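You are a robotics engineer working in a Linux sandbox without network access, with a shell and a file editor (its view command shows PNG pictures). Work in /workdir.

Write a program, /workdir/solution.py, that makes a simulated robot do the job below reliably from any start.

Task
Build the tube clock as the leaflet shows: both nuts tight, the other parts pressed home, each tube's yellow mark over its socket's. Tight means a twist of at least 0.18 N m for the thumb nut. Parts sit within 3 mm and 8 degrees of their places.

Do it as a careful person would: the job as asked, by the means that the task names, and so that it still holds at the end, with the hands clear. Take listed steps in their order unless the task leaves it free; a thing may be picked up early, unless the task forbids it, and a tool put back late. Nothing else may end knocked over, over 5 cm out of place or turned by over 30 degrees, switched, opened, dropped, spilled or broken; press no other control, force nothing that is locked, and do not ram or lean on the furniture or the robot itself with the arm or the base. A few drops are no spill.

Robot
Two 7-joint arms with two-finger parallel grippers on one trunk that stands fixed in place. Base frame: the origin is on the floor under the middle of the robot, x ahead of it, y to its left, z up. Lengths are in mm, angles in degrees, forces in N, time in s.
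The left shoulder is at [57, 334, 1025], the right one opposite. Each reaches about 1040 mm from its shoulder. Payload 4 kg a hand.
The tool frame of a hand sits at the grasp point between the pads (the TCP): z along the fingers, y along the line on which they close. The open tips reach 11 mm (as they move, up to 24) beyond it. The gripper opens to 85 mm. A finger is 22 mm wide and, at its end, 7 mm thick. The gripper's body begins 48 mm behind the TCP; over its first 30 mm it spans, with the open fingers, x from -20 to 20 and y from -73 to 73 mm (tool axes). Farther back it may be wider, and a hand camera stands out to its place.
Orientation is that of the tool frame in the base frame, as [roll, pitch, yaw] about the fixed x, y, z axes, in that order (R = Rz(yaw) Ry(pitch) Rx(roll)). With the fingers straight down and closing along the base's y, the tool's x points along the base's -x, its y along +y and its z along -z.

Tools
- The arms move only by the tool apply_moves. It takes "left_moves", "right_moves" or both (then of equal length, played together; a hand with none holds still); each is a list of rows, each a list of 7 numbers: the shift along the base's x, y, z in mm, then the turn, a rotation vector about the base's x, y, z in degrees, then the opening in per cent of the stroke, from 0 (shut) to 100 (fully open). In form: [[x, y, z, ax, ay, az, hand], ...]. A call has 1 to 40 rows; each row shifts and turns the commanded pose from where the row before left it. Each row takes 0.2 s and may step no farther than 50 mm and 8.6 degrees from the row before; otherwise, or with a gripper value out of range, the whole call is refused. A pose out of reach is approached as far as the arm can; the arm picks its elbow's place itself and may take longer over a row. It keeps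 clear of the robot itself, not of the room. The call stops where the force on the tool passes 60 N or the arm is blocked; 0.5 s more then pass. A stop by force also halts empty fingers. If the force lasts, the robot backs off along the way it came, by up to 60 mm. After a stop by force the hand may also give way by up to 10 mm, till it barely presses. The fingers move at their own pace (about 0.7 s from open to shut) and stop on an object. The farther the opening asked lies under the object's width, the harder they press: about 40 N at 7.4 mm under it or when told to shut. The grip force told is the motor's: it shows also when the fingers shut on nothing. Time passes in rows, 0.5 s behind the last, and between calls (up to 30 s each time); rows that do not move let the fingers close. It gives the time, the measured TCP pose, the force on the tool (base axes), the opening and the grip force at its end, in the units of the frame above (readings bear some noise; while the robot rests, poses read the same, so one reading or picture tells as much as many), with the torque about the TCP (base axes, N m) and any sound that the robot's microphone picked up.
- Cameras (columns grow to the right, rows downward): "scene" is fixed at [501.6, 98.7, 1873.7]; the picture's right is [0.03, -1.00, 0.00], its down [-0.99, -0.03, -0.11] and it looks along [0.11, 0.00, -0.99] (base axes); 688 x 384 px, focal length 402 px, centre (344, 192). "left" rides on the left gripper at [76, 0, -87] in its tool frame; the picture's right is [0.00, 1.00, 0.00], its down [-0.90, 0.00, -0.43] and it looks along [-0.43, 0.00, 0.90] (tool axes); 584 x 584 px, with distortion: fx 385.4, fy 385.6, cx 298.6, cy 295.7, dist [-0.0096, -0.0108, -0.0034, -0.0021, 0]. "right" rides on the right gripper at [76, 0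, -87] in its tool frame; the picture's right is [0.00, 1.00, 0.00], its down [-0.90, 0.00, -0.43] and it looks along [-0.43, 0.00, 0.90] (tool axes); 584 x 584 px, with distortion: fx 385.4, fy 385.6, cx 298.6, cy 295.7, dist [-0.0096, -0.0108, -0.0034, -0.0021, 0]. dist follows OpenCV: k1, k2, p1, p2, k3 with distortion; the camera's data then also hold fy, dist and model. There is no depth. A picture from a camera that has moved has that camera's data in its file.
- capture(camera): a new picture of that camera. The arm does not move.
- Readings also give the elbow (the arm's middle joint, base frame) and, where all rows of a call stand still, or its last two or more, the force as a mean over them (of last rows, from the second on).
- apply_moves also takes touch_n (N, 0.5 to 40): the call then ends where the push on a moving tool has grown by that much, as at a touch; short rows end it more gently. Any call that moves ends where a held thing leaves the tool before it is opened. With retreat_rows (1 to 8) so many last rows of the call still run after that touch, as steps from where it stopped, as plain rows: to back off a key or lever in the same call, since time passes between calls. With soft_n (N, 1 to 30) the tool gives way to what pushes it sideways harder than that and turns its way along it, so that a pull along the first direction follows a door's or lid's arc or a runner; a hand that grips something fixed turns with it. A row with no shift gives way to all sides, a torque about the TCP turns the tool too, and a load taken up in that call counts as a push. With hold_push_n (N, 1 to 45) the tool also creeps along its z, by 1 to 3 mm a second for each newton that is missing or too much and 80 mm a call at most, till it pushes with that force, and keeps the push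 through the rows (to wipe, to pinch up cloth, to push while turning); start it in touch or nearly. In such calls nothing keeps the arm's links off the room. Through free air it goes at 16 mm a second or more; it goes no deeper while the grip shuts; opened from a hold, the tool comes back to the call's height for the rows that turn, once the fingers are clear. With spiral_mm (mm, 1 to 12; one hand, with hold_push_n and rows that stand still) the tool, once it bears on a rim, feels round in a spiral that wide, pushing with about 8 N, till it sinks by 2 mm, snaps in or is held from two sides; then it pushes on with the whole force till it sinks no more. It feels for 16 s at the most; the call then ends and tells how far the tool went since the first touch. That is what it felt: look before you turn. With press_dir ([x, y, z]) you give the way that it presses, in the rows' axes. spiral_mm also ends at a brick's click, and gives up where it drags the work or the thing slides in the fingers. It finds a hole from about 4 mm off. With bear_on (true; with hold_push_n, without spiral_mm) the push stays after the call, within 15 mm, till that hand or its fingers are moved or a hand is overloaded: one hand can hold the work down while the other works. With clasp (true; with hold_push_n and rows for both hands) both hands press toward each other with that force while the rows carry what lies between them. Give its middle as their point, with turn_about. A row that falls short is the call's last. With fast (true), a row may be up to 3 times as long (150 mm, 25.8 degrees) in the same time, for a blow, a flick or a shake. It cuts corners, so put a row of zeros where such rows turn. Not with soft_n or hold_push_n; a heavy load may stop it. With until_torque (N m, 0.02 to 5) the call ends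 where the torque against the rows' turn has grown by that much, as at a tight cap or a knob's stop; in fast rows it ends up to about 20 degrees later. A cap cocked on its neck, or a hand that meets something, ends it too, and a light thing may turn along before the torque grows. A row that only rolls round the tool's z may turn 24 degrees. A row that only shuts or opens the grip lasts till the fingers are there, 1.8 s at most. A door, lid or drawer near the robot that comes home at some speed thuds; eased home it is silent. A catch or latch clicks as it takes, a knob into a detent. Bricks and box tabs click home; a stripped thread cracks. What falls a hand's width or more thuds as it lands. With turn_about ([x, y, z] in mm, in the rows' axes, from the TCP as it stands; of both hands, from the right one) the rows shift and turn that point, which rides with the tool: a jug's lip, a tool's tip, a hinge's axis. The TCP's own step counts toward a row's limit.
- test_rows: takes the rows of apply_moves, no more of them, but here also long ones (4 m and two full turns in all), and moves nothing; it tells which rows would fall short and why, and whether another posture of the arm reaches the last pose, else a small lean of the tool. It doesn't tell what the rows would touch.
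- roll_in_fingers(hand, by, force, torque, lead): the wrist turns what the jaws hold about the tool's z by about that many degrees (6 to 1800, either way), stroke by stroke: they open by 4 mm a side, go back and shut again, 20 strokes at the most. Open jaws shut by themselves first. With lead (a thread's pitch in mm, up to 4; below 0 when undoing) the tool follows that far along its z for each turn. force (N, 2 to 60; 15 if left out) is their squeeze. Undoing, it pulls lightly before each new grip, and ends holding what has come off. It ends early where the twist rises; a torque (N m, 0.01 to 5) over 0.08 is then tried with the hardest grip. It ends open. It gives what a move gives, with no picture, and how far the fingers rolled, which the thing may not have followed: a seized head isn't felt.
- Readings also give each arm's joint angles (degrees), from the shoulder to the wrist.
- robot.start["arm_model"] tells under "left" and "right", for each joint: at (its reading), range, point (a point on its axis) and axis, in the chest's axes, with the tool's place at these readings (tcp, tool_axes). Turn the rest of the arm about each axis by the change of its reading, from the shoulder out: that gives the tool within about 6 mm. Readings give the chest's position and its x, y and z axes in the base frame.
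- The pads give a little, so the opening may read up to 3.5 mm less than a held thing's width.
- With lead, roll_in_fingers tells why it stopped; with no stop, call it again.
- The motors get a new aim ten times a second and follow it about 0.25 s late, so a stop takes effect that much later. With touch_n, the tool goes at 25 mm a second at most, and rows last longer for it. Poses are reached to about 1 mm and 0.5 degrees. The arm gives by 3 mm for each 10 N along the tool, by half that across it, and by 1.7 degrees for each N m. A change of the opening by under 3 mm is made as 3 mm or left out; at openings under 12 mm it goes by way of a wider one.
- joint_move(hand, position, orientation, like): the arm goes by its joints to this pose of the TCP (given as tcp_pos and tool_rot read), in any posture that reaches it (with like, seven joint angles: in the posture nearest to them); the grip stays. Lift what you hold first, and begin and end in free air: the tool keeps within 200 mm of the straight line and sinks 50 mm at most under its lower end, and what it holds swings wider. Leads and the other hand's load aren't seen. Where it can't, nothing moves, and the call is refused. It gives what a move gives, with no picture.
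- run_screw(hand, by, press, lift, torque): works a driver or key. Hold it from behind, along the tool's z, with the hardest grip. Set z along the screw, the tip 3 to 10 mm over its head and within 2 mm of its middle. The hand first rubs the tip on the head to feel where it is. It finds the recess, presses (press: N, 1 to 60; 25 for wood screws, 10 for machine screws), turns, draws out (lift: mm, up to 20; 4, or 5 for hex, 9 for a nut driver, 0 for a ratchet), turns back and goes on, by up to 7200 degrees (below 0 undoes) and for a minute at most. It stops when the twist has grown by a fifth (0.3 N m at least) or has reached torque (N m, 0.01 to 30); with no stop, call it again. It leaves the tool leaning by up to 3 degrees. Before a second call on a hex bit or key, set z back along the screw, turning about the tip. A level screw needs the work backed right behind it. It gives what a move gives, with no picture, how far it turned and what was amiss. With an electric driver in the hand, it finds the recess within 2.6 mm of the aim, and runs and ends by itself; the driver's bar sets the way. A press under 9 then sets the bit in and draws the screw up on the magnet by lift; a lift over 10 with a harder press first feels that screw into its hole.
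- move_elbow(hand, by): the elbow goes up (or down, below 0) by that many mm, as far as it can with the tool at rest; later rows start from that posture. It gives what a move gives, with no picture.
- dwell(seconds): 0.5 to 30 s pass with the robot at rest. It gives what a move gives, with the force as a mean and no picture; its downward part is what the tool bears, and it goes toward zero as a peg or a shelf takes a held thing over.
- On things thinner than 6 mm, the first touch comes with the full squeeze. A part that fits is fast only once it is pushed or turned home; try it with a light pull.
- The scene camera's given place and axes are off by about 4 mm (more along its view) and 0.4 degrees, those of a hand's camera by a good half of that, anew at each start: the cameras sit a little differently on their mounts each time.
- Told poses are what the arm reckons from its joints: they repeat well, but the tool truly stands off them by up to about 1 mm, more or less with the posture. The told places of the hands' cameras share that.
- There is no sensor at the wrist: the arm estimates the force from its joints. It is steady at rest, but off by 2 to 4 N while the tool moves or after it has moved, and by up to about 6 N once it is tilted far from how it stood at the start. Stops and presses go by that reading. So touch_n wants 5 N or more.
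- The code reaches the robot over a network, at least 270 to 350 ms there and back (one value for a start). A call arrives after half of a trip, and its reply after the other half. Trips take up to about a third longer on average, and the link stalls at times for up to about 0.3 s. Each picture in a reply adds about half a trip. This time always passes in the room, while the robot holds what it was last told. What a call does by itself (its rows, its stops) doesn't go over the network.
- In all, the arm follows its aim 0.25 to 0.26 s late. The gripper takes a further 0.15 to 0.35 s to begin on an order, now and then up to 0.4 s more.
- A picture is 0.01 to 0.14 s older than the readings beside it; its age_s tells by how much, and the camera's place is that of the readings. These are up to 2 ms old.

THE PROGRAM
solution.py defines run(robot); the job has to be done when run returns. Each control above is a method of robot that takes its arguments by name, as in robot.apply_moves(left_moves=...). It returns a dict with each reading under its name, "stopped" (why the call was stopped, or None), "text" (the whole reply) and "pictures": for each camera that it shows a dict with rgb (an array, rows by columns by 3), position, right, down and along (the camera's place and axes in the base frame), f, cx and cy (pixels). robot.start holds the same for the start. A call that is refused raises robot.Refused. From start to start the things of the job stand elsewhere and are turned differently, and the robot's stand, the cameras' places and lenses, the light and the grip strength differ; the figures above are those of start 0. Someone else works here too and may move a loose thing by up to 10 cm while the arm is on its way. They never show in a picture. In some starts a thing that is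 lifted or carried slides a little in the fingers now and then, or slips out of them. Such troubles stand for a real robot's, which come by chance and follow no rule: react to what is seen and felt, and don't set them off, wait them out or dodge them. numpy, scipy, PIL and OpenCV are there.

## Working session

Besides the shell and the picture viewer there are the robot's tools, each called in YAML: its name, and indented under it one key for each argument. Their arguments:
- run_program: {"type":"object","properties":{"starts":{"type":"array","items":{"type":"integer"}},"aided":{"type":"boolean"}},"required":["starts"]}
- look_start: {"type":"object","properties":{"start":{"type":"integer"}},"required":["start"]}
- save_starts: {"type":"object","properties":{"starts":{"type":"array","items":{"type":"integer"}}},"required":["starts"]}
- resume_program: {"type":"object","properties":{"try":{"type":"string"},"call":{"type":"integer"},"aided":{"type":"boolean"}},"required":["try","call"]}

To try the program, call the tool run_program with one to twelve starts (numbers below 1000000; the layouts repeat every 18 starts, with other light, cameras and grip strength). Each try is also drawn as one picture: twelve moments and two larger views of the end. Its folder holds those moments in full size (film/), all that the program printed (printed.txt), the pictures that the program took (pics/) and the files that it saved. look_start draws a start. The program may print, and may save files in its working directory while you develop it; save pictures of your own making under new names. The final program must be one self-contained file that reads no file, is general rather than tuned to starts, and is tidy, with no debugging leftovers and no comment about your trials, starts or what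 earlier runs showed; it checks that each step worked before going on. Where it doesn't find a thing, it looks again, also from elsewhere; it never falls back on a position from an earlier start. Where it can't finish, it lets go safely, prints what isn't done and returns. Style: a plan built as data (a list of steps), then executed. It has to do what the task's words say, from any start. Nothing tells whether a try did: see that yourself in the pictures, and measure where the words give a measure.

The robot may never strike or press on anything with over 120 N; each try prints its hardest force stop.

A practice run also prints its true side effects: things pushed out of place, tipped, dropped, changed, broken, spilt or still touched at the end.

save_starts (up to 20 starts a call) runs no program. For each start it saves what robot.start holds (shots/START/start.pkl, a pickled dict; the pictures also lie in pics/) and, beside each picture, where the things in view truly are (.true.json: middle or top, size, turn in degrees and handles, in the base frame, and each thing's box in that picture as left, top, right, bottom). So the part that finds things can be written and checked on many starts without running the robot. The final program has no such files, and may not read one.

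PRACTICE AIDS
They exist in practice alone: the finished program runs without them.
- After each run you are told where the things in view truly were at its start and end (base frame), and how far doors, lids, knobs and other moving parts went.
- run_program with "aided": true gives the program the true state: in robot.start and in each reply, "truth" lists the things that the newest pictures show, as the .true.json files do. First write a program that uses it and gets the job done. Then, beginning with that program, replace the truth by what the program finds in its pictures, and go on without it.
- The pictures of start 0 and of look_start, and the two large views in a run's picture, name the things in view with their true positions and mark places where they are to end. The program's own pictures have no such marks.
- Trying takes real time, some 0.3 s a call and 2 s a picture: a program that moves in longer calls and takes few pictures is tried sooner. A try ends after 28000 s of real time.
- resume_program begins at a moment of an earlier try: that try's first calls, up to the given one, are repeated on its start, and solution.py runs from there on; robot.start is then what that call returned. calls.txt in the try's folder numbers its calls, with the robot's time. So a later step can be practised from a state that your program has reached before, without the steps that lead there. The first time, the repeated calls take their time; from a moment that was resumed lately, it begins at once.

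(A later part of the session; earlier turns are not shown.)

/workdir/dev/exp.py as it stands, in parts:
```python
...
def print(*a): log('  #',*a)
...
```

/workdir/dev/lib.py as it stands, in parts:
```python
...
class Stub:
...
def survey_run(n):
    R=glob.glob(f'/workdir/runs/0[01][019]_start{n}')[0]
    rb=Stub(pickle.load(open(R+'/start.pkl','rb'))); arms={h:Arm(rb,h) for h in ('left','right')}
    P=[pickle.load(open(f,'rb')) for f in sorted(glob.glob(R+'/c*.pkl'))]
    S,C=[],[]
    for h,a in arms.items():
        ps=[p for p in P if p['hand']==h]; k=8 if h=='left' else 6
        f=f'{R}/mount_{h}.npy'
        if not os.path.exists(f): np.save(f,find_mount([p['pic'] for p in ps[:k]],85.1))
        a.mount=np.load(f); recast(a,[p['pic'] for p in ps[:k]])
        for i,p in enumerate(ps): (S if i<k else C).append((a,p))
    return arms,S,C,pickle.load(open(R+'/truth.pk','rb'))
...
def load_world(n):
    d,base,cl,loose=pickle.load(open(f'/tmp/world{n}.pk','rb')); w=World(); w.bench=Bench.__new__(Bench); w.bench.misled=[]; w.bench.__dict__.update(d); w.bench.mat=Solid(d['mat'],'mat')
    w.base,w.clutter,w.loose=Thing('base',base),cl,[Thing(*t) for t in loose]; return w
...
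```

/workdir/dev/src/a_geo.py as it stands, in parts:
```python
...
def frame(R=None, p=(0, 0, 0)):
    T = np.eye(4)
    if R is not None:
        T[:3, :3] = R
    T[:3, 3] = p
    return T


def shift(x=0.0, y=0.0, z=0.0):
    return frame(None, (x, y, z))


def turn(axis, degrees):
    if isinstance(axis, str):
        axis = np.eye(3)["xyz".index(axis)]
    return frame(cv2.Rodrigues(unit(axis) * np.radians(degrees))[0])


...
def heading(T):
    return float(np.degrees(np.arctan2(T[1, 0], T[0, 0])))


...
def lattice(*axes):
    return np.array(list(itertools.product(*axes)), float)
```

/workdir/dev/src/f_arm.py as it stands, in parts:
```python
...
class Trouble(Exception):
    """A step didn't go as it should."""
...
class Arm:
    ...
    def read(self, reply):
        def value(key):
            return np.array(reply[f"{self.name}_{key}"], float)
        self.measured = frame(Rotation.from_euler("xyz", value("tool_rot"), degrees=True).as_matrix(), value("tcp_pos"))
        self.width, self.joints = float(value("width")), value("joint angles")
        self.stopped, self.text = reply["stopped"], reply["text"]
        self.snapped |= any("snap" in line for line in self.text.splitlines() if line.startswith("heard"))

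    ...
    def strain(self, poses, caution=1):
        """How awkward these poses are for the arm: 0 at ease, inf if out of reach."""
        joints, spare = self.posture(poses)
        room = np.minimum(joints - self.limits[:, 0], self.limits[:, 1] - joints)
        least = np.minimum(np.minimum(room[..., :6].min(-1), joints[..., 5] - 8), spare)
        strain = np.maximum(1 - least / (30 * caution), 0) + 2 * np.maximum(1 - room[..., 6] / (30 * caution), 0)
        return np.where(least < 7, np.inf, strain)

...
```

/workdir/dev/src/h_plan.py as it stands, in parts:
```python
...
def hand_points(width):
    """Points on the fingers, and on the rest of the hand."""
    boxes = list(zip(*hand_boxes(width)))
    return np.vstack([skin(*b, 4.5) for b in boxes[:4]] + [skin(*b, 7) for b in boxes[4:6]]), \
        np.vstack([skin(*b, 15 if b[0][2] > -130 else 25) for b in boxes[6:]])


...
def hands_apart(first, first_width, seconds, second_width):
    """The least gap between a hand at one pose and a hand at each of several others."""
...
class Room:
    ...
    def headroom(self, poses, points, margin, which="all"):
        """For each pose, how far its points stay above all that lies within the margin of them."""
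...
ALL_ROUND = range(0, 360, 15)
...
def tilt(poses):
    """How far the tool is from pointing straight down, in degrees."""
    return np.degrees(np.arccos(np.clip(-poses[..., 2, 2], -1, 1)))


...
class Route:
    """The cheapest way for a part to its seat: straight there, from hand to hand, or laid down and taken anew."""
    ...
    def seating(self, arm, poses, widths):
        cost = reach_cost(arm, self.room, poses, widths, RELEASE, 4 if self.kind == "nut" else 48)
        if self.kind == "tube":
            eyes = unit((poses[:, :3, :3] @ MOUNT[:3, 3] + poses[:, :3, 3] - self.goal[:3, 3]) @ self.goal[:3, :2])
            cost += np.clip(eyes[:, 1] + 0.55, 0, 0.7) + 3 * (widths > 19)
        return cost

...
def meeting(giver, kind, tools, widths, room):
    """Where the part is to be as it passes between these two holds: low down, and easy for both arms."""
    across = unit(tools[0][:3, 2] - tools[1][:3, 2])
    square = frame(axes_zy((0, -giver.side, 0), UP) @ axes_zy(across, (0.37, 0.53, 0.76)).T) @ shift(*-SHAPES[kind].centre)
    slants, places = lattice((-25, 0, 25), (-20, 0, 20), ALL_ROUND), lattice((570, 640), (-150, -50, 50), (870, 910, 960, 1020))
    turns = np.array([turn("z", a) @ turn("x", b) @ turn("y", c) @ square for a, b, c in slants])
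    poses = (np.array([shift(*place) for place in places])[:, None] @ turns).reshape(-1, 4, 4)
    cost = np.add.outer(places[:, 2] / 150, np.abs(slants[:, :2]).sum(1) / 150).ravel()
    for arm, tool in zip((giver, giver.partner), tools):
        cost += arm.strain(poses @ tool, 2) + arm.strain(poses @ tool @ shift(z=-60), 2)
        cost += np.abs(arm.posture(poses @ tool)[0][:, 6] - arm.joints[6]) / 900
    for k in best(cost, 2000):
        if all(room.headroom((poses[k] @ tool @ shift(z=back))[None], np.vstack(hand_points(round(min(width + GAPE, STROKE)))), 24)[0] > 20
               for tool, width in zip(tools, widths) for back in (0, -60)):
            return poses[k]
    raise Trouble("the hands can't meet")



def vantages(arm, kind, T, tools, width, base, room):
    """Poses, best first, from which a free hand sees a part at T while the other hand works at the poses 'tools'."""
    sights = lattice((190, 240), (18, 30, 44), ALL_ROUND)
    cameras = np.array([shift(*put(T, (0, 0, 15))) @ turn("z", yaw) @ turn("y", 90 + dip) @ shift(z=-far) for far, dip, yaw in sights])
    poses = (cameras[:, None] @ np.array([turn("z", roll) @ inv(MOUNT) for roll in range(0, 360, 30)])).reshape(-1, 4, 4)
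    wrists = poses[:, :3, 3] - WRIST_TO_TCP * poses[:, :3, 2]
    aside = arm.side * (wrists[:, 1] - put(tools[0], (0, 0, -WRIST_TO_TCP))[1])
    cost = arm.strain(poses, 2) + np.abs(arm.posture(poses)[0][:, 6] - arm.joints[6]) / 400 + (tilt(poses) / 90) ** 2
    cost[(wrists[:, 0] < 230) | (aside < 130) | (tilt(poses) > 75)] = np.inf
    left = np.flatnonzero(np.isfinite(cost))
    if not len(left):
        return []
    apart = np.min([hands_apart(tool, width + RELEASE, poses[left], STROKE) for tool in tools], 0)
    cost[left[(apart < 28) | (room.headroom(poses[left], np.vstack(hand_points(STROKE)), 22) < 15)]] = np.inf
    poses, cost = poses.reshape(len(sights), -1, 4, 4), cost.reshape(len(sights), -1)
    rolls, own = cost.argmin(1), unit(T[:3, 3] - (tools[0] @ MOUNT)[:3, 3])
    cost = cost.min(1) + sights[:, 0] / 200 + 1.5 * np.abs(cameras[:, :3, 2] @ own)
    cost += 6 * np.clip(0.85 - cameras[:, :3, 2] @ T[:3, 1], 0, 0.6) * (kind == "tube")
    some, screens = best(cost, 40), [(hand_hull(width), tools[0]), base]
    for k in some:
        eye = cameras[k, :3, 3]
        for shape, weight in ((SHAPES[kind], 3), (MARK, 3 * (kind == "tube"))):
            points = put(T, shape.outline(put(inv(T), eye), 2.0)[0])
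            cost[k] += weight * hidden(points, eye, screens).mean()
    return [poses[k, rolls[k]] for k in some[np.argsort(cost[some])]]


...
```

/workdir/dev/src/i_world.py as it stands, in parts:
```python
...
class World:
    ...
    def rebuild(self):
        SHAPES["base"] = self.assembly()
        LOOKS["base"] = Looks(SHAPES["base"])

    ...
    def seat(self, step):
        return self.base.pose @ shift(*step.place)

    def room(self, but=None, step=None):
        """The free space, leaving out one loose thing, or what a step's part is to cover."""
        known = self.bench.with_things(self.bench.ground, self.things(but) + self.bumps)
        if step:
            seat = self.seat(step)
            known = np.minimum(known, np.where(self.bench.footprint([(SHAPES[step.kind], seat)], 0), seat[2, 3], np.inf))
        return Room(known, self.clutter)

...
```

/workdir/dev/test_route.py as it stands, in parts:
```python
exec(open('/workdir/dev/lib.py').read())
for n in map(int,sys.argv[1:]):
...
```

```bash
cd /workdir; cat dev/src/d_fit.py dev/src/d_look.py dev/src/e_kit.py
```

```text
# ---------------------------------------------------------------- fitting shapes to pictures

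def firmness(sigmas, R=np.eye(3)):
    """The weight matrix of a pose that is known to within these spreads (mm, degrees) along the axes R."""
    A = np.kron(np.eye(2), R[:3, :3])
    return A @ np.diag(np.asarray(sigmas, float) ** -2) @ A.T


def edge_terms(shape, T, view, reach, spacing, screens=()):
    """How the shape's edges at pose T miss those in the picture: slopes, misses (pixels) and weights."""
    points, along = shape.outline(put(inv(T), view.eye), spacing)
    points, along = put(T, points), along @ T[:3, :3].T
    seen = ~hidden(points, view.eye, screens)
    points, found, normal, weight = edge_matches(view, points[seen], along[seen], reach)
    uv = view.pixel(points)
    slope = np.stack([((view.pixel(points + 0.01 * e) - uv) * normal).sum(1) * 100 for e in np.eye(3)], 1)
    return np.c_[slope, np.radians(np.cross(points - T[:3, 3], slope))], ((found - uv) * normal).sum(1), weight


def fit_edges(shape, T, views, prior, reaches=(4, 3, 2, 2), spacing=1.2, screens=()):
    """Draws the shape onto the pictures' edges. Gives the pose and the share of its edges that were met."""
    anchor, met = T, 0.0
    for reach in reaches if views else ():
        J, miss, weight = map(np.concatenate, zip(*(edge_terms(shape, T, v, reach, spacing, screens) for v in views)))
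        if len(miss) < 12:
            return T, 0.0
        step = np.zeros(6)
        for width in (0.6, 0.4, 0.3):
            w = weight / (1 + ((miss - J @ step) / (width * reach)) ** 2) ** 2
            step = np.linalg.solve(J.T @ (J * w[:, None]) + prior, J.T @ (w * miss) - prior @ gap(anchor, T))
        T = nudged(T, step)
        met = float(np.mean((np.abs(miss - J @ step) < 0.8) * weight))
    return T, met


def edge_sweep(shape, T, view, offsets, spacing=1.5):
    """For each shift of the shape, how strong the picture's edges are along its outline."""
    points, along = shape.outline(put(inv(T), view.eye), spacing)
    points, along = put(T, points), along @ T[:3, :3].T
    seen = view.shows(view.pixel(points))
    if not seen.any():
        return np.zeros(len(offsets))
    points, along = points[seen], along[seen]
    normal = unit(view.pixel(points + 0.5 * along) - view.pixel(points))[:, ::-1] * [1, -1]
    strengths = []
    for first in range(0, len(offsets), 500):
        uv = view.pixel(points + offsets[first:first + 500, None])
        slope = np.linalg.norm(sample(view.smooth, uv + normal) - sample(view.smooth, uv - normal), axis=2)
        strengths.append(np.sqrt(np.minimum(slope, 60)).mean(1))
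    return np.concatenate(strengths)


# ---------------------------------------------------------------- the hand

MOUNT = frame(np.array([[0, 1, 0], [-0.9031, 0, -0.4294], [-0.4294, 0, 0.9031]]).T, (75.7, 0, -87))
STROKE = 85.0


def tip_depth(width):
    """How far the finger tips reach beyond the TCP at this opening."""
    return np.sqrt(57.15 ** 2 - (width / 2 - 6) ** 2) - 33.1


def pads(width):
    """The two finger pads as the hand's camera sees them, in the tool frame."""
    tip, arc = tip_depth(width), np.radians(np.linspace(0, 90, 5))
    rim = [(11, tip - 37.5)] + list(zip(6.3 + 4.7 * np.cos(arc), tip - 4.7 + 4.7 * np.sin(arc)))
    solids = []
    for side in (-1, 1):
        def span(a, b):
            return sorted((side * (width / 2 + a), side * (width / 2 + b)))
        solids += [Solid([(s * x, y, z) for x, z in rim for s in (-1, 1) for y in span(*layer)], "black")
                   for layer in ((0, 1.5), (1.5, 6.55))]
        solids += [box(13.5, span(1.5, 30), (tip - 70, tip - 39), "black", False),
                   box(6.5, span(6.7, 13), (tip - 45, tip - 8), "black", False)]
    return Shape(solids)


def hand_shape(width):
    """The gripper's fingers and palm at this opening, in the tool frame."""
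    tip, solids = tip_depth(width), [box(20, 38, (-80, -48), "black", False)]
    for side in (-1, 1):
        def slab(half, *corners):
            return Solid([(x, side * y, z) for x in (-half, half) for y, z in corners], "black", False)
        y = width / 2
        solids += [slab(11.3, (y, tip), (y + 7, tip), (y, tip - 38), (y + 7, tip - 38)),
                   slab(7, (y + 7, tip - 2), (y + 13.5, tip - 8), (y + 7, tip - 42), (y + 15, tip - 42)),
                   slab(14, (y + 1, tip - 38), (y + 15, tip - 38), (y + 1, tip - 56), (y + 31, tip - 52), (y + 31, tip - 62)),
                   slab(20, (y + 1, tip - 46), (y + 12, tip - 46), (y + 14, tip - 54), (6, -84), (20, -88)),
                   slab(14, (y + 19, tip - 54), (y + 31, tip - 54), (y / 2 + 40, -98), (y / 2 + 52, -92))]
    return Shape(solids)


def find_mount(pictures, width):
    """The camera's pose in the tool frame, from the open fingers, which stay put from picture to picture."""
    views, shape, T = [View(p, MOUNT) for p in pictures], pads(width), np.eye(4)
    mean = View(dict(pictures[0], rgb=np.mean([p["rgb"] for p in pictures], 0).astype(np.uint8)), MOUNT)
    offsets = lattice(np.arange(-10, 10.1, 0.5), np.arange(-10, 10.1, 0.5), np.arange(-10, 10.1, 1.25))
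    offsets = offsets @ MOUNT[:3, :3].T
    T[:3, 3] = offsets[edge_sweep(shape, T, mean, offsets).argmax()]
    T, _ = fit_edges(shape, T, views, firmness([4, 4, 4, 0.1, 0.1, 0.1]), (3, 2, 2, 2), 1.0)
    return inv(T) @ MOUNT

# ---------------------------------------------------------------- colours

MAT, WOOD = (62, 83, 115), (157, 117, 77)
# For each material: how often it shows a gloss, and its colours with their darkest and lightest shade.
MATERIALS = {
    "mat": (0.1, [(MAT, 0.6, 1.3), (MAT, 0.8, 1.2), (MAT, 0.25, 0.9)]),
    "wood": (0.2, [(WOOD, 0.6, 1.3), (WOOD, 0.8, 1.2), (WOOD, 0.2, 0.9), ((135, 106, 80), 0.5, 1.4)]),
    "black": (0.25, [((55, 55, 59), 0.1, 1.6)]),
    "hole": (0.1, [((70, 68, 66), 0.1, 3.0), ((75, 82, 95), 0.2, 2.0)]),
    "white": (0.1, [((233, 227, 224), 0.25, 1.6)]),
    "silver": (0.1, [((190, 190, 194), 0.3, 2.5), ((190, 190, 194), 0.08, 1.2), ((170, 155, 145), 0.3, 1.5)]),
    "mica": (0.1, [((150, 147, 145), 0.3, 1.8), ((90, 92, 98), 0.5, 1.6)]),
    "brass": (0.2, [((206, 161, 70), 0.3, 2.5)]),
    "yellow": (0.15, [((213, 166, 52), 0.2, 1.7)]),
    "orange": (0.15, [((205, 103, 33), 0.3, 1.6)]),
    "red": (0.5, [((150, 50, 48), 0.3, 1.6)]),
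    "green": (0.5, [((40, 105, 68), 0.12, 1.5)]),
    "navy": (0.5, [((56, 78, 168), 0.12, 1.5)]),
    "brown": (0.2, [((101, 76, 64), 0.2, 1.6)]),
    "smoke": (0.15, [((55, 55, 59), 0.4, 1.8), ((66, 70, 80), 0.4, 1.6), ((90, 76, 62), 0.4, 1.6),
                     ((120, 85, 62), 0.4, 2.5)]),
}
NAMES, EXPLAINED = [*MATERIALS, "ground", "mirror"], 0
BINS, LOWEST, BIN_SIZES = (30, 64, 64), np.array([2.25, -1.0, -1.3]), np.array([0.115, 0.04, 0.05])


def tones(rgb):
    """Brightness, redness and yellowness."""
    r, g, b = np.moveaxis(np.log(np.asarray(rgb, np.float32) + 10), -1, 0)
    return np.stack([g, r - g, g - b], -1)


def colour_bins(rgb):
    cell = np.clip(((tones(rgb) - LOWEST) / BIN_SIZES).astype(np.int32), 0, np.array(BINS) - 1)
    return np.ravel_multi_index(tuple(np.moveaxis(cell, -1, 0)), BINS).astype(np.int32)


def evidence_table():
    """How much each colour speaks for each material (-1 to 1) and, in further rows, for lying beside it."""
    random, odds = np.random.default_rng(0), {}
    for name, (glossy, colours) in MATERIALS.items():
        picks = random.integers(len(colours), size=60000)
        rgb, dark, light = (np.array(column, float)[picks] for column in zip(*colours))
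        shade = np.exp(random.uniform(np.log(dark), np.log(light)))[:, None]
        gloss = (random.random(len(rgb)) < glossy) * np.exp(random.normal(-3.5, 1.6, len(rgb)))
        seen = 255 * ((rgb / 255) ** 2.2 * shade + gloss[:, None]) ** (1 / 2.2) + random.normal(0, 2, rgb.shape)
        if name not in ("mat", "wood"):
            blur = np.maximum(random.uniform(-0.7, 0.45, len(rgb)), 0)[:, None]
            seen += blur * (0.85 * np.array([MAT, MAT, WOOD])[random.integers(3, size=len(rgb))] - seen)
        counts = np.bincount(colour_bins(np.clip(seen, 0, 255)), minlength=np.prod(BINS)).reshape(BINS)
        odds[name] = ndimage.gaussian_filter(counts / len(rgb), 1.0).ravel() + 2e-6
    ground, things = (odds["mat"] + odds["wood"]) / 2, np.mean([odds[name] for name in NAMES[2:-2]], 0)
    ratios = [odds[name] / (things if name in ("mat", "wood") else 0.6 * ground + 0.4 * things) for name in MATERIALS]
    table = np.tanh(np.log([*ratios, ground / things]) / 2)
    table = np.vstack([table, np.maximum(table[NAMES.index("silver")], np.minimum(table[-1], -0.1))])
    table = np.vstack([table, np.maximum(table[NAMES.index("ground")], -0.6 * table)]).astype(np.float32)
    table[:, EXPLAINED] = np.repeat([0, 0.3], len(NAMES))
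    table[NAMES.index("ground"), EXPLAINED] = 0.3
    return table


EVIDENCE = evidence_table()


def colour_gain(rgb, gain, slacks=((0.6, 0.09, 0.11), (0.35, 0.08, 0.1))):
    """The gains, not far from those given, that lend the mat and the table among these pixels their known colours."""
    for slack in slacks:
        seen, steps = tones(rgb * gain), []
        for known in (MAT, WOOD):
            near = (np.abs(seen - tones(known)) < slack).all(1)
            steps += [(near.sum(), np.log(known / np.median(rgb[near] * gain, 0)))] if near.sum() > 60 else []
        if steps:
            gain = gain * np.exp(sum(n ** 0.5 * step for n, step in steps) / sum(n ** 0.5 for n, _ in steps))
    return gain


# ---------------------------------------------------------------- matching shapes by their colours

class Looks:
    """What a shape looks like from all sides: points with the material seen there, and a rim of ground."""

    INSIDE, RIM = 72, 32

    def __init__(self, shape):
        self.shape = shape
        self.points = np.ones((11 ** 3, 4, self.INSIDE + self.RIM), np.float32)
        self.materials = np.full((11 ** 3, self.INSIDE + self.RIM), -1, np.int32)

    def draw(self, key):
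        shape, random = self.shape, np.random.default_rng(key)
        axes = axes_zy(np.array(np.unravel_index(key, (11, 11, 11))) - 5, (0.37, 0.53, 0.76))
        cell, flat = 0.6 + shape.radius / 90, shape.corners @ axes
        u, v = np.meshgrid(*(np.arange(flat[:, k].min() - 4 - cell, flat[:, k].max() + 4 + cell, cell) for k in (0, 1)))
        origins = np.c_[u.ravel(), v.ravel(), np.full(u.size, 500.0)] @ axes.T
        order, material = np.full(u.size, np.inf), np.full(u.size, -1)
        for solid in shape.solids:
            near = np.flatnonzero(np.hypot(*((origins - solid.centre) @ axes[:, :2]).T) < solid.radius)
            depth = solid.entry(origins[near], -axes[None, :, 2]) + {"smoke": 1e3, "clear": 2e3}.get(solid.colour, 0)
            first = depth < order[near]
            order[near[first]] = depth[first]
            material[near[first]] = -1 if solid.colour == "clear" else NAMES.index(solid.colour)
        away = ndimage.distance_transform_edt(np.isinf(order).reshape(u.shape), cell)
        nearest = ndimage.distance_transform_edt((material < 0).reshape(u.shape), return_indices=True)[1]
        nearest = np.ravel_multi_index(nearest, u.shape).ravel()
        inside = np.flatnonzero(material >= 0)
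        inside = inside[np.lexsort((random.random(len(inside)), material[inside]))]
        share = np.cumsum(np.bincount(material[inside])[material[inside]] ** -0.5)
        inside = inside[np.searchsorted(share, (np.arange(self.INSIDE) + 0.5) / self.INSIDE * share[-1])]
        rim = random.choice(np.flatnonzero(np.abs(away - 1.5 - cell) < 0.9 + cell / 2), self.RIM)
        chosen = np.r_[inside, rim]
        self.points[key, :3] = (origins[chosen] - order[nearest[chosen], None] % 1e3 * axes[:, 2]).T
        self.materials[key] = np.r_[material[inside], material[nearest[rim]] + len(NAMES)]

    def scores(self, poses, views, rim=1.0):
        """How well the pictures' colours bear out the shape at each of the poses (-1 to 1); rim weighs the rim."""
        total, count = np.zeros(len(poses)), np.zeros(len(poses))
        weights = np.r_[np.ones(self.INSIDE), np.full(self.RIM, rim)].astype(np.float32)
        middles = poses[:, :3, :3] @ self.shape.centre + poses[:, :3, 3]
        for view in views:
            margin = -self.shape.radius * view.K[0, 0] / np.linalg.norm(middles - view.eye, axis=1)
            uv = view.pixel(middles)
            shown = np.flatnonzero(((uv > margin[:, None]) & (uv < view.size - margin[:, None])).all(1))
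            for some in (shown[k:k + 600] for k in range(0, len(shown), 600)):
                sight = unit(np.einsum("nji,nj->ni", poses[some, :3, :3], view.eye - middles[some]))
                keys = (np.rint(sight * 5).astype(int) + 5) @ (121, 11, 1)
                for key in np.unique(keys[self.materials[keys, 0] < 0]):
                    self.draw(key)
                lens = (view.K @ inv(view.T)[:3] @ poses[some]).astype(np.float32)
                q = lens @ self.points[keys]
                u, v = (np.clip(q[:, k] / q[:, 2] + 0.5, 0, view.size[k] - 1).astype(np.int32) for k in (0, 1))
                bins = view.bins.take(v * view.size[0] + u)
                total[some] += (EVIDENCE.take(self.materials[keys] * EVIDENCE.shape[1] + bins) * (bins >= 0)) @ weights
                count[some] += (bins >= 0) @ weights
        return total / np.maximum(count + 25, weights.sum())

    def climb(self, T, views, spread, rounds=8, size=300, rim=1.0, axes=np.eye(3)):
        """The best pose near T. The spread (mm and degrees, along the axes) is where the search begins."""
        random, best = np.random.default_rng(1), np.zeros(6)
        mean, width = np.zeros(6), np.array(spread, float)
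        middle = put(T, self.shape.centre)
        for _ in range(rounds):
            steps = np.vstack([best, mean, mean + width * random.normal(size=(size, 6))])
            poses = np.tile(np.eye(4), (len(steps), 1, 1))
            poses[:, :3, :3] = Rotation.from_rotvec(steps[:, 3:] @ axes[:3, :3].T, degrees=True).as_matrix() @ T[:3, :3]
            poses[:, :3, 3] = middle + steps[:, :3] @ axes[:3, :3].T - poses[:, :3, :3] @ self.shape.centre
            scores = self.scores(poses, views, rim)
            order = np.argsort(0.003 * ((steps / spread) ** 2).sum(1) - scores)
            best, top = steps[order[0]], steps[order[:size // 12]]
            mean, width = top.mean(0), 0.75 * top.std(0) + 0.25 * width
        return poses[order[0]], float(scores[order[0]])
# ---------------------------------------------------------------- the kit
# Every part has z up and its front towards -y as it sits in the finished clock, with z = 0 at its foot.

MAT_Z, MAT_THICKNESS, BENCH = 762.0, 12.0, np.array([[430.0, 940.0], [-620.0, 700.0]])
BOARD_Z, SOCKET_Z, SOCKET_Y, REAR_Y, PLATE_SUPPORT, RACK_HOLES = 30.0, 40.2, -31.0, 26.0, 12.0, 9.0
TUBE_XS, LAMP_XS = (-102.5, -73.5, -14.5, 14.5, 73.5, 102.5), (-44.0, 44.0)
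POST_XS, SHAFT_XS = (-108.0, 108.0), (-31.0, 31.0)
MODULES = {"driver": (-63.0, 17, 12, "green"), "timer": (0.0, 14, 14, "navy"), "power": (63.0, 16, 10, "red")}


def about(middle, half):
    return middle - half, middle + half


def socket_shape(x, half, radius):
    middles = lattice(about(x, half - radius), about(SOCKET_Y, half - radius), (BOARD_Z + radius, SOCKET_Z - 0.05 - radius))
    return Solid((middles[:, None] + radius * unit(lattice(*[(-1, 0, 1)] * 3))).reshape(-1, 3), "white")


def base_shape():
    solids = [box(128, 58, (0, 28.4), "brown", False), box(122.1, 52.8, (28.4, BOARD_Z), "black", False)]
    rim = (SOCKET_Z - 0.05, SOCKET_Z)
    for x in TUBE_XS:
        solids += [socket_shape(x, 11.45, 2.4), box(about(x, 5.75), about(SOCKET_Y, 3.3), rim, "hole")]
    for x in LAMP_XS:
        solids += [socket_shape(x, 7, 1.7), lathe([(3.2, z) for z in rim], "hole", (x, SOCKET_Y))]
    for x in POST_XS:
        solids += [lathe([(6, BOARD_Z), (6, 58.3)], "brass", (x, REAR_Y), 6, phase=30),
                   lathe([(3, 58.3), (3, 74), (2, 75)], "silver", (x, REAR_Y), 16)]
    for x in SHAFT_XS:
        solids += [box(about(x, 6.2), about(REAR_Y, 6.2), (BOARD_Z, 42), "green"),
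                   lathe([(4.5, 42), (4.5, 64)], "silver", (x, REAR_Y), 16),
                   lathe([(2.9, 64), (2.9, 74.2), (2.2, 74.9)], "silver", (x, REAR_Y), 16)]
    for x, length, width, colour in MODULES.values():
        solids.append(box(about(x, length + 2), about(REAR_Y, width + 2), (BOARD_Z, BOARD_Z + 0.05), colour))
        for y in about(REAR_Y, width - 3.5):
            solids += [box(about(x, length - 2), about(y, 2.4), (BOARD_Z + 0.1, 32.2), "black"),
                       box(about(x, length - 4), about(y, 0.7), (32.2, 38.2), "brass", False)]
    return Shape(solids)


def module_shape(name, *fittings):
    _, length, width, colour = MODULES[name]
    solids = [box(length, width, (8.5, 10), colour), *fittings]
    for y in about(0, width - 3.5):
        solids += [box(length - 1.05, about(y, 3.5), (0, 8.5), "black"),
                   box(length - 3.9, about(y, 1.05), (-0.05, 0), "black")]
    return Shape(solids)


def tube_shape():
    peg = [(sx * (5.5 - cut), sy * (3 - cut), z) for sx in (-1, 1) for sy in (-1, 1)
           for cut, z in ((1.1, 0), (0, 1.8), (0, 8))]
    return Shape([Solid(peg, "black"), lathe([(10.1, 8), (10.1, 19)], "black"),
                  box(3, (-10.6, -9), (10.5, 16.5), "yellow"),
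                  *(lathe([(7.9, z - 0.3), (7.9, z + 0.3)], "mica") for z in (21, 57)),
                  lathe([(8.2, 19), (8.2, 58)], "smoke", edges=False),
                  lathe([(9, 19), (9, 59), (6.5, 65), (1, 70)], "clear", sides=16, edges=False)])


def plate_shape():
    holes = [lathe([(radius, 4), (radius, 4.03)], "black", (x, 0)) for xs, radius in ((POST_XS, 3.5), (SHAFT_XS, 5.15))
             for x in xs]
    return Shape([box(122, 24, (0, 4), "brass"), *holes])


SHAPES = {
    "driver": module_shape("driver", box((-14.4, 3.7), 3.5, (10, 12.2), "black"), box((9.5, 14.5), 6, (10, 15.3), "white")),
    "timer": module_shape("timer", lathe([(7.5, 10), (7.5, 13.8)], "silver", (-4, 0)),
                          box((7, 11), 4, (10, 12), "black")),
    "power": module_shape("power", box((-12.5, -1.7), 5.4, (10, 16), "yellow"),
                          lathe([(4.9, 10), (4.9, 21.1), (4.3, 21.7)], "black", (8, 0))),
    "plate": plate_shape(),
    "nut": Shape([lathe([(7, 0), (7, 5)], "mirror"), lathe([(12.8, 5), (12.8, 15)], "mirror"),
                  lathe([(3.15, -0.05), (3.15, 0)], "hole"), lathe([(3.15, 15), (3.15, 15.05)], "hole")]),
    "knob": Shape([lathe([(11, 0), (9.95, 15.5), (8.5, 17)], "black"), lathe([(7.6, 17), (7.6, 17.2)], "yellow"),
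                   lathe([(3, -0.05), (3, 0)], "black")]),
    "lamp": Shape([lathe([(2.2, 0), (3, 1.2), (3, 8)], "black", sides=16), lathe([(5.7, 8), (5.7, 22)], "black"),
                   lathe([(5.5, 22), (5.5, 49.7), (4.5, 51.6), (3, 53.8)], "orange")]),
    "tube": tube_shape(),
    "rack": Shape([box(95.8, 15.3, (0, 13), "black")]),
}
LOOKS = {kind: Looks(shape) for kind, shape in SHAPES.items()}
BASE = base_shape()
MARK = Shape([solid for solid in SHAPES["tube"].solids if solid.colour == "yellow"])
BARE_TUBE = Shape([solid for solid in SHAPES["tube"].solids[1:] if solid.colour != "yellow"])
```

```bash
cd /workdir; cat dev/src/g_find.py; ls /tmp/world*.pk | wc -l; ls runs | sed 's/_.*//' | uniq -c | tail -8; df -h /workdir /tmp | tail -2
```

```text
# ---------------------------------------------------------------- finding things

CELL = 2.0
COUNTS = {"base": 1, "plate": 1, "rack": 2, "lamp": 2, "tube": 6, "driver": 1, "power": 1, "timer": 1, "knob": 2, "nut": 2}
KEY_COLOURS = {"base": ["white"], "plate": ["brass"], "rack": ["black"], "lamp": ["orange"], "tube": ["black"],
               "driver": ["green"], "power": ["red", "yellow"], "timer": ["navy"], "nut": ["silver"],
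               "knob": ["black", "yellow"]}
SPIN_STEPS = {"driver": 180, "power": 180, "timer": 90, "tube": 15, "base": 180}


def attitudes(kind):
    """The ways in which a thing of this kind can lie, as poses."""
    upright, flipped, on_side = np.eye(4), turn("x", 180), turn("x", 90)
    if kind in MODULES:
        ways = [(upright, 20), (flipped, 20), (turn("x", 100), 20), (turn("x", -100), 20), (turn("y", 90), 30), (turn("y", -90), 30)]
        ways += [(turn(axis, lean), 30) for axis in "xy" for lean in (-32, 32)]
    elif kind == "tube":
        ways = [(on_side @ turn("z", roll), 12) for roll in (90, 180, 270)] + [(turn("x", lean), 12) for lean in (76, 104)]
    elif kind in ("nut", "knob"):
        ways = [(upright, 360), (flipped, 360), (turn("x", 28), 45), (turn("x", 56), 30), (on_side, 30)]
    elif kind == "lamp":
        ways = [(upright, 360), (on_side, 15)]
    else:
        ways = [(upright, 6)]
    return np.array([turn("z", yaw) @ way for way, step in ways for yaw in range(0, 360, step)])


class Bench:
    """The work top: the mat, and a map of the heights of all that stands on it."""

    def __init__(self, views):
        self.grid = np.stack(np.meshgrid(*(np.arange(*span, CELL) for span in BENCH), indexing="ij"), -1)
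        blue = ndimage.binary_opening(self.evidence(views, "mat", MAT_Z) > 0.2, iterations=4)
        patches = ndimage.label(blue)[0]
        blue &= np.bincount(patches.ravel())[patches] > 500
        if not blue.any():
            raise Trouble("the mat isn't in view")
        corners = cv2.boxPoints(cv2.minAreaRect(self.grid[blue].astype(np.float32)))
        self.mat = Solid([(*corner, z) for corner in corners for z in (MAT_Z - MAT_THICKNESS, MAT_Z)], "mat")
        self.on_table, self.misled = self.grid[..., 0] > corners[:, 0].min() - 12, []
        self.ground = self.with_things(np.full(blue.shape, MAT_Z - MAT_THICKNESS), [(Shape([self.mat]), np.eye(4))])

    def lookups(self, views, material, z):
        """For each view and cell, how much the colour seen at height z speaks for the material (nan if unseen)."""
        points = np.dstack([self.grid, np.broadcast_to(z, self.grid.shape[:2])])
        for view in views:
            u, v = np.moveaxis(np.clip(view.pixel(points) + 0.5, 0, np.array(view.size) - 1).astype(int), -1, 0)
            yield np.where(view.bins[v, u] >= 0, EVIDENCE[NAMES.index(material)][view.bins[v, u]], np.nan)

    def evidence(self, views, material, z):
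        seen = np.array(list(self.lookups(views, material, z)))
        return np.nansum(seen, 0) / np.maximum(np.isfinite(seen).sum(0), 1)

    def cells(self, points):
        index = np.rint((points[..., :2] - BENCH[:, 0]) / CELL).astype(int)
        return tuple(np.moveaxis(np.clip(index, 0, np.array(self.grid.shape[:2]) - 1), -1, 0))

    def with_things(self, heights, things):
        """The map of heights with these shapes standing in it."""
        heights = heights.copy()
        for shape, T in things:
            for solid in shape.solids:
                (i0, i1), (j0, j1) = self.cells(np.array([put(T, solid.points).min(0), put(T, solid.points).max(0)]))
                patch = heights[i0:i1 + 1, j0:j1 + 1]
                above = np.c_[self.grid[i0:i1 + 1, j0:j1 + 1].reshape(-1, 2), np.full(patch.size, 2000.0)]
                np.maximum(patch, 2000 - solid.entry(put(inv(T), above), -T[None, 2, :3]).reshape(patch.shape), out=patch)
        return heights

    def footprint(self, things, margin):
        taken = self.with_things(np.zeros(self.ground.shape), things) > 0
        return ndimage.distance_transform_edt(~taken, CELL) <= margin if taken.any() else taken

    def occupied(self, views):
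        """The cells that show something other than the mat or the table."""
        return (self.evidence(views, "ground", self.ground + 9) < 0) & self.on_table

    def clutter(self, views, things):
        """The likely heights of the things that aren't known: what is left when all lines of sight to the ground are cut away."""
        heights = np.where(sum(np.isfinite(seen) for seen in self.lookups(views, "ground", self.ground)), 0, 110.0)
        views = [copy.copy(view) for view in views]
        for view in views:
            known = np.any([view.covered(shape, T) for shape, T in things], 0)
            view.bins = np.where(cv2.dilate(known.astype(np.uint8), np.ones((7, 7))) > 0, -1, view.colours)
            view.bins[~view.free] = -1
        solid = self.on_table.copy()
        for rise in range(4, 110, 6):
            seen = np.array(list(self.lookups(views, "ground", self.ground + rise)))
            against = ndimage.uniform_filter(np.nan_to_num(seen, nan=-0.3), (1, 3, 3)).max(0)
            solid &= ndimage.binary_opening((against < 0.2) & np.isfinite(seen).any(0), iterations=2)
            heights[solid] = rise + 3
        posts, count = ndimage.label(heights > 40)
        for post in (posts == n + 1 for n in range(count)):
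            slim = 22 - CELL * np.sqrt(post.sum() / np.pi)
            if slim > 0:
                heights = np.maximum(heights, heights[post].max() * (ndimage.distance_transform_edt(~post, CELL) < slim))
        return self.ground + heights * self.on_table

    def around(self, point, radius):
        return (np.linalg.norm(self.grid - point[:2], axis=2) < radius) & self.on_table

    def lying(self, shape, turns, places, rest):
        """For each of the turns and places, the pose in which the shape rests there."""
        poses = np.tile(turns[:, None], (1, len(places), 1, 1))
        for R, trial in zip(turns, poses):
            trial[:, :2, 3] = places - put(R, shape.centre)[:2]
            under = put(R, shape.hull)
            trial[:, 2, 3] = (rest[self.cells(trial[:, None, :3, 3] + under)] - under[:, 2]).max(1)
        return poses

    def traced(self, kind, views, place, rest):
        """Poses near the place that are found by edges alone, as a mirroring thing needs it."""
        shape, trials = SHAPES[kind], []
        leans = [turn("z", yaw) @ turn("x", lean) for lean in (25, 42, 58, 90) for yaw in range(0, 360, 24)]
        places = place + lattice(*[np.arange(-7, 7.1, 1.0)] * 2)
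        for poses in self.lying(shape, np.array([np.eye(4), turn("x", 180), *leans]), places, rest):
            T = poses[len(poses) // 2]
            shifts = poses[:, :3, 3] - T[:3, 3]
            strength = sum((edge_sweep(shape, T, view, shifts) for view in showing(views, shape, T)[-3:]), 0 * shifts[:, 0])
            trials.append((strength.max() * (1.15 if T[2, 2] > 0.99 else 1), poses[strength.argmax()]))
        prior = firmness([2, 2, 2, 6, 6, 6])
        return [fit_edges(shape, T, showing(views, shape, T), prior, (4, 3, 2, 2), 1.0)[0]
                for strength, T in sorted(trials, key=lambda trial: -trial[0])[:6] if strength]

    def candidates(self, kind, views, where, rest, count):
        """The likeliest poses of things of this kind that lie in the cells 'where' on the heights 'rest'."""
        shape, turns = SHAPES[kind], attitudes(kind)
        keyed = np.max([self.evidence(views, material, rest + 9) for material in KEY_COLOURS[kind]], 0) > 0.2
        where = where & (ndimage.distance_transform_edt(~keyed, CELL) < 0.7 * shape.radius - 5)
        step = 2 if shape.radius < 50 else 4
        places = self.grid[::step, ::step][where[::step, ::step]]
        if not len(places):
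            return []
        poses = self.lying(shape, turns, places, rest)
        scores, found = np.array([LOOKS[kind].scores(trial, views, 1.5) for trial in poses]), []
        while len(found) < count and scores.max() > 0.1:
            place = places[scores.max(0).argmax()]
            near = np.linalg.norm(places - place, axis=1) < min(0.8 * shape.radius, 25)
            here, fits = np.where(near, scores, -1), []
            while len(fits) < 3 and here.max() > max(0.1, scores.max() - 0.15):
                a, k = np.unravel_index(here.argmax(), here.shape)
                fits.append(settle(kind, poses[a, k], views, 3, 15 if shape.radius < 25 else 8))
                here[turns[:, :3, 2] @ turns[a, :3, 2] > 0.9] = -1
            fits += self.traced(kind, views, place, rest) if kind == "nut" else []
            found.append(max(((T, merit(kind, T, views) - self.oddness(kind, T, rest)) for T in fits), key=lambda fit: fit[1]))
            scores[:, near] = -1
        return sorted(found, key=lambda fit: -fit[1])

    def oddness(self, kind, T, rest):
        """What speaks against a pose: that it floats or is sunk, isn't upright, or has misled before."""
        under = put(T, SHAPES[kind].hull)
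        floating = abs((under[:, 2] - rest[self.cells(under)]).min())
        misled = sum(other == kind and np.linalg.norm(place - middle(kind, T)) < 12 for other, place in self.misled)
        return np.clip(0.03 * (floating - 2), 0, 0.15) + 0.05 * (kind != "tube" and T[2, 2] < 0.97) + 0.2 * misled

    def search(self, kind, views, where, rest, count):
        """Leads to so many things of this kind and to some runners-up, each a pose and how sure it is."""
        found = []
        for T, sureness in self.candidates(kind, views, where, rest, 2 * count + 8):
            if all(np.linalg.norm(middle(kind, T) - middle(kind, P)) > 0.55 * SHAPES[kind].radius for P, _ in found):
                if len(found) < count and sureness > 0.6:
                    explain(views, SHAPES[kind], T)
                found.append((T, sureness))
        return found


def middle(kind, T):
    return put(T, SHAPES[kind].centre)


def showing(views, shape, T):
    return [view for view in views if view.shows(view.pixel(put(T, shape.hull))).mean() > 0.25]


def best_spin(kind, T, views, rim=1.0):
    """Of the poses that differ from T by a turn about the part's own z, the one that the colours bear out best."""
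    spins = np.array([T @ turn("z", spin) for spin in range(0, 360, SPIN_STEPS.get(kind, 360))])
    return spins[(LOOKS[kind].scores(spins, views, rim) + 0.01 * (np.arange(len(spins)) == 0)).argmax()]


def settle(kind, T, views, mm, degrees):
    """The pose of a lying thing that is known to within about so many mm and degrees."""
    big, views = SHAPES[kind].radius > 50, showing(views, SHAPES[kind], T)
    if not views:
        return T
    spread = np.array([mm, mm, mm, 0.2, 0.2, degrees / 3] if big else [mm, mm, mm, degrees, degrees, degrees])
    T, _ = LOOKS[kind].climb(T, views, spread)
    T, _ = LOOKS[kind].climb(best_spin(kind, T, views), views, spread / 2, rounds=4)
    return fit_edges(SHAPES[kind], T, views, firmness(spread / 2), (4, 3, 2, 2), 1.5 if big else 1.0)[0]


def merit(kind, T, views, rim=2.5, screens=()):
    """How well the pictures' colours and edges bear out a thing at this pose; rim weighs the ground around it."""
    views = showing(views, SHAPES[kind], T)
    if not views:
        return -1.0
    _, miss, weight = map(np.concatenate, zip(*(edge_terms(SHAPES[kind], T, view, 2, 1.5, screens) for view in views)))
    colours, edges = LOOKS[kind].scores(T[None], views, rim)[0], ((np.abs(miss) < 1) * weight).sum() / (len(miss) + 10)
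    return 0.5 * colours + edges if kind == "nut" else colours + 0.5 * edges


def explain(views, shape, T):
    """Marks the pixels that a known thing accounts for, so that they speak for nothing else."""
    for colour in {solid.colour for solid in shape.solids} - {"clear"}:
        piece = Shape([solid for solid in shape.solids if solid.colour == colour])
        for view in (view for view in views if view.shows(view.pixel(put(T, piece.corners))).any()):
            mask = cv2.dilate(view.covered(piece, T).astype(np.uint8), np.ones((3, 3))) > 0
            mask[mask] = (EVIDENCE[NAMES.index(colour)][view.bins[mask]] > 0) & (view.bins[mask] >= 0)
            view.bins[mask] = EXPLAINED


def mark_areas(T, view, spins):
    """For each turn of a tube about its axis, the area (square mm) in the picture that speaks for its yellow mark."""
    face, areas = lattice(np.arange(-2.8, 2.9, 0.4), (-10.55, -10.2), np.arange(10.7, 16.4, 0.4)), []
    eye = put(inv(T), view.eye)
    for spin in spins:
        points = put(turn("z", spin), face)
        sight = unit((eye - points)[:, :2])
        ahead, beside = (points[:, :2] * sight).sum(1), points[:, 0] * sight[:, 1] - points[:, 1] * sight[:, 0]
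        uv = np.rint(view.pixel(put(T, points[(ahead > 0) | (np.abs(beside) > 10.1)]))).astype(int)
        uv = uv[view.shows(uv)]
        areas.append(EVIDENCE[NAMES.index("yellow")][view.colours.take(np.unique(uv @ (1, view.size[0])))].sum())
    return np.array(areas) * (np.linalg.norm(eye) / view.K[0, 0]) ** 2


def spun(T, views):
    """A tube's pose, turned about its axis to where the pictures show its mark; and the area that they show of it."""
    spins = np.arange(-180, 180, 1.5)
    areas = ndimage.uniform_filter1d(sum(mark_areas(T, view, spins) for view in views), 3, mode="wrap")
    k = (areas - np.abs(spins) / 30).argmax()
    return T @ turn("z", spins[k]), areas[k]


def slid(kind, shape, T, tool, views):
    """The likeliest poses of a part that may have slid or swung between the pads."""
    slides = lattice(np.arange(-10, 10.1), [0], np.arange(-10, 14.1))
    shifts, trials = slides @ tool[:3, :3].T, []
    for swing in range(-36, 37, 3):
        poses = np.tile(tool @ turn("y", swing) @ inv(tool) @ T, (len(shifts), 1, 1))
        scores = np.mean([edge_sweep(shape, poses[0], view, shifts, 2.0) for view in views], 0) / 8
        poses[:, :3, 3] += shifts
        scores += LOOKS[kind].scores(poses, views, 0.3) - np.linalg.norm(slides, axis=1) / 400 - abs(swing) / 1200
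        trials.append((scores.max(), poses[scores.argmax()]))
    return [pose for _, pose in sorted(trials, key=lambda trial: -trial[0])[:3]]


def held_pose(kind, T, tool, views):
    """The pose of a part that is thought to lie at T between the pads of the tool, and how well it is borne out."""
    shape, paired = BARE_TUBE if kind == "tube" else SHAPES[kind], len(views) > 1
    sight = axes_zy(middle(kind, T) - views[0].eye, tool[:3, 1])
    prior = firmness([2, 0.4, 2, 0.5, 3, 0.5], tool) if paired else firmness([2, 0.3, 0.15, 0.3, 0.3, 0.3], sight)

    def fitted(T):
        T, _ = fit_edges(shape, T, views, prior, (6, 4, 3, 2, 2), 0.7)
        if kind == "tube":
            T, area = spun(T, views)
            if area > 8:
                loose = np.linalg.inv(prior) + 9 * np.outer(*[np.r_[0, 0, 0, T[:3, 2]]] * 2)
                T, _ = fit_edges(SHAPES[kind], T, views, np.linalg.inv(loose), (2, 2, 2), 0.7)
        return T, merit(kind, T, views, 0.3)
    kept = fitted(T)
    other = max(map(fitted, slid(kind, shape, T, tool, views)), key=lambda fit: fit[1])
    return other if other[1] > kept[1] + (0.03 if paired else 0.2) else kept
18
      4 011
      1 012
      1 013
      1 014
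      1 015
      1 016
     12 017
      2 018
/dev/vda        252G  7.3G   74G   9% /
/dev/vda        252G  7.3G   74G   9% /
```

```bash
cd /workdir; cat > dev/t_vant.py <<'E'
exec(open('/workdir/dev/lib.py').read())
def diag(arm,kind,T,tools,width,room):
    sights = lattice((190, 240, 300), (18, 30, 44), (-60,-45,-30,-15,0,15,30,45,60))
    cameras = np.array([shift(*put(T, (0, 0, 15))) @ turn("z", yaw) @ turn("y", 90 + dip) @ shift(z=-far) for far, dip, yaw in sights])
    poses = (cameras[:, None] @ np.array([turn("z", roll) @ inv(MOUNT) for roll in range(0, 360, 30)])).reshape(-1, 4, 4)
    wrists = poses[:, :3, 3] - WRIST_TO_TCP * poses[:, :3, 2]
    aside = arm.side * (wrists[:, 1] - put(tools[0], (0, 0, -WRIST_TO_TCP))[1])
    apart = np.min([hands_apart(tool, width + RELEASE, poses, STROKE) for tool in tools], 0)
    hr=room.headroom(poses, np.vstack(hand_points(STROKE)), 22)
    C=dict(strain=np.isfinite(arm.strain(poses,2)),wx=wrists[:,0]>230,aside=aside>130,tilt=tilt(poses)<75,apart=apart>28,head=hr>15)
    allok=np.all(list(C.values()),0)
    return allok.sum(),{k:(int(v.sum()),int(np.all([u for j,u in C.items() if j!=k],0).sum())) for k,v in C.items()}
for n in map(int,sys.argv[1:]):
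    R=glob.glob(f'/workdir/runs/0[01][019]_start{n}')[0]
    rb=Stub(pickle.load(open(R+'/start.pkl','rb'))); arms=[Arm(rb,'left'),Arm(rb,'right')]; arms[0].partner,arms[1].partner=arms[::-1]
    w=load_world(n); w.base.pose=frame(turn('z',-90)[:3,:3],(min(w.base.pose[0,3],690),w.base.pose[1,3],762)); print(n-18,w.base.pose[:2,3])
    w.loose=[t for t in w.loose if t.kind in('rack',)]
    for st in PLAN:
        if st.name in('tube 1','tube 4','tube 6'):
            r=Route(arms,st.kind,w.seat(st),w.room(step=st)); H=r.holds
            for arm in arms:
                c=r.seating(arm,w.seat(st)@H.tools,H.widths)+H.flaws**2; k=c.argmin()
                P=w.seat(st)@shift(z=st.entry+6); tl=P@H.tools[k]
                print(' ',st.name,arm.name,'tilt %.0f cam az %.0f'%(tilt(tl),heading(tl)),*diag(arm.partner,'tube',P,[tl,shift(z=-14)@tl,shift(z=60)@tl],H.widths[k],w.room()))
        w.seated[st]=np.eye(4); w.rebuild()
E
python dev/t_vant.py 18 22 31
```

```text
0 [661.94  50.58]
  tube 1 left tilt 0 cam az 180 45 {'strain': (608, 59), 'wx': (854, 52), 'aside': (328, 60), 'tilt': (756, 69), 'apart': (346, 175), 'head': (865, 46)}
  tube 1 right tilt 15 cam az 180 27 {'strain': (564, 38), 'wx': (854, 27), 'aside': (328, 41), 'tilt': (756, 47), 'apart': (198, 152), 'head': (865, 27)}
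  tube 4 left tilt 0 cam az -120 21 {'strain': (624, 41), 'wx': (854, 21), 'aside': (328, 81), 'tilt': (756, 48), 'apart': (385, 176), 'head': (840, 21)}
  tube 4 right tilt 0 cam az 120 15 {'strain': (597, 40), 'wx': (854, 15), 'aside': (328, 77), 'tilt': (756, 34), 'apart': (385, 112), 'head': (840, 16)}
  tube 6 left tilt 0 cam az -120 17 {'strain': (589, 41), 'wx': (854, 17), 'aside': (328, 79), 'tilt': (756, 48), 'apart': (385, 151), 'head': (852, 17)}
  tube 6 right tilt 0 cam az 120 23 {'strain': (635, 40), 'wx': (854, 24), 'aside': (328, 81), 'tilt': (756, 42), 'apart': (385, 150), 'head': (852, 24)}
4 [613.     1.43]
  tube 1 left tilt 0 cam az 180 29 {'strain': (580, 49), 'wx': (704, 36), 'aside': (328, 41), 'tilt': (756, 40), 'apart': (346, 126), 'head': (707, 30)}
  tube 1 right tilt 0 cam az 135 15 {'strain': (494, 33), 'wx': (704, 15), 'aside': (328, 50), 'tilt': (756, 35), 'apart': (361, 115), 'head': (707, 15)}
  tube 4 left tilt 0 cam az -120 13 {'strain': (529, 29), 'wx': (704, 13), 'aside': (328, 42), 'tilt': (756, 24), 'apart': (385, 119), 'head': (721, 13)}
  tube 4 right tilt 0 cam az 120 11 {'strain': (547, 24), 'wx': (704, 11), 'aside': (328, 41), 'tilt': (756, 16), 'apart': (385, 79), 'head': (721, 13)}
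  tube 6 left tilt 0 cam az -120 15 {'strain': (496, 29), 'wx': (704, 15), 'aside': (328, 52), 'tilt': (756, 30), 'apart': (385, 117), 'head': (785, 15)}
  tube 6 right tilt 0 cam az 120 12 {'strain': (581, 22), 'wx': (704, 22), 'aside': (328, 32), 'tilt': (756, 13), 'apart': (385, 115), 'head': (785, 17)}
13 [662.47  50.37]
  tube 1 left tilt 0 cam az 180 45 {'strain': (607, 59), 'wx': (854, 52), 'aside': (328, 60), 'tilt': (756, 69), 'apart': (346, 175), 'head': (865, 46)}
  tube 1 right tilt 15 cam az 180 27 {'strain': (565, 38), 'wx': (854, 27), 'aside': (328, 41), 'tilt': (756, 47), 'apart': (198, 153), 'head': (865, 27)}
  tube 4 left tilt 0 cam az -90 33 {'strain': (624, 59), 'wx': (854, 33), 'aside': (328, 95), 'tilt': (756, 58), 'apart': (404, 176), 'head': (842, 33)}
  tube 4 right tilt 0 cam az 120 15 {'strain': (597, 40), 'wx': (854, 15), 'aside': (328, 77), 'tilt': (756, 34), 'apart': (385, 114), 'head': (842, 16)}
  tube 6 left tilt 0 cam az -90 25 {'strain': (589, 59), 'wx': (854, 25), 'aside': (328, 87), 'tilt': (756, 52), 'apart': (404, 151), 'head': (852, 25)}
  tube 6 right tilt 0 cam az 120 23 {'strain': (635, 40), 'wx': (854, 24), 'aside': (328, 81), 'tilt': (756, 42), 'apart': (385, 151), 'head': (852, 24)}
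```

```bash
cd /workdir; python - <<'E'
p='dev/src/h_plan.py'; s=open(p).read()
s=s.replace("sights = lattice((190, 240), (18, 30, 44), ALL_ROUND)","sights = lattice((190, 225, 260, 300), (18, 30, 44), ALL_ROUND)")
s=s.replace("(apart < 28)","(apart < 24)").replace('''    raise Trouble("the hands can't meet")


''','''    raise Trouble("the hands can't meet")

''')
open(p,'w').write(s)
E
(V=1 python dev/test_route.py 22 31 > /tmp/r1.txt 2>&1 &  V=1 python dev/test_route.py 18 23 > /tmp/r2.txt 2>&1; wait); cat /tmp/r1.txt /tmp/r2.txt
```

```text
4 52  . . . . nu5:R6_ nu15:R1/0 . . . . . . . tu7:R17>L/0 tu17:L1e~ tu26:L30e>R^>L/0 
       dR90/32/35 tL-90/32/35 pL-90/32/35 pL-90/21/47 nL-30/33/35 kL-30/21/47 kL-15/21/51 lR105/21/47 lR60/21/51 tL-30/32/35 tL-15/32/39 tR30/21/47 tR15/32/39 tR30/21/74
13 29  dr9:R23_ . . . . nu8:R16_ . . . . . . . tu9:L1>R>L/0 tu9:L2g>R>L/0 tu!!![591 388]push[596. 443. 788.][  -0. -130.](1s) 
       tR90/33/35 pL-90/33/35 pL-90/22/47 nR15/21/51 kR90/21/47 kL-15/21/51 lR30/21/47 lR15/22/51 tR30/21/47 tL-15/22/47 tL-30/21/61 tR15/21/51 tR15/21/51
0 39  dr5:R0_ ti12:R14>L_ . . . . . . . . . . . tu7:L15>R/0 tu16:L15g>R>L/0 tu19:L15g>R>L/0 
       pL-90/33/35 pL-90/22/47 nR0/32/50 nL-90/33/35 kR120/21/61 kL-105/21/61 lR15/33/39 lR60/21/51 tL-30/21/74 tL-30/22/47 tL-30/21/47 tL-30/21/47 tR15/21/51 tR30/21/47
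5 34  . ti4:R15/15 po10:R4>L/15 . . . . . . . . tu9:L16>R>L/0 tu11:L1g>R>L/0 tu19:L31e~ tu20:L0G>R>L/0 tu21:L15g>R/0 
       dR90/46/27 tL-90/22/47 pR90/47/71 pL-90/34/35 nR105/21/61 nL-15/21/51 kR90/22/47 kL0/32/50 lR30/21/47 lR15/21/51 tR30/21/47 tR15/21/51 tR15/21/51 tR15/21/51 tL-15/21/51
```

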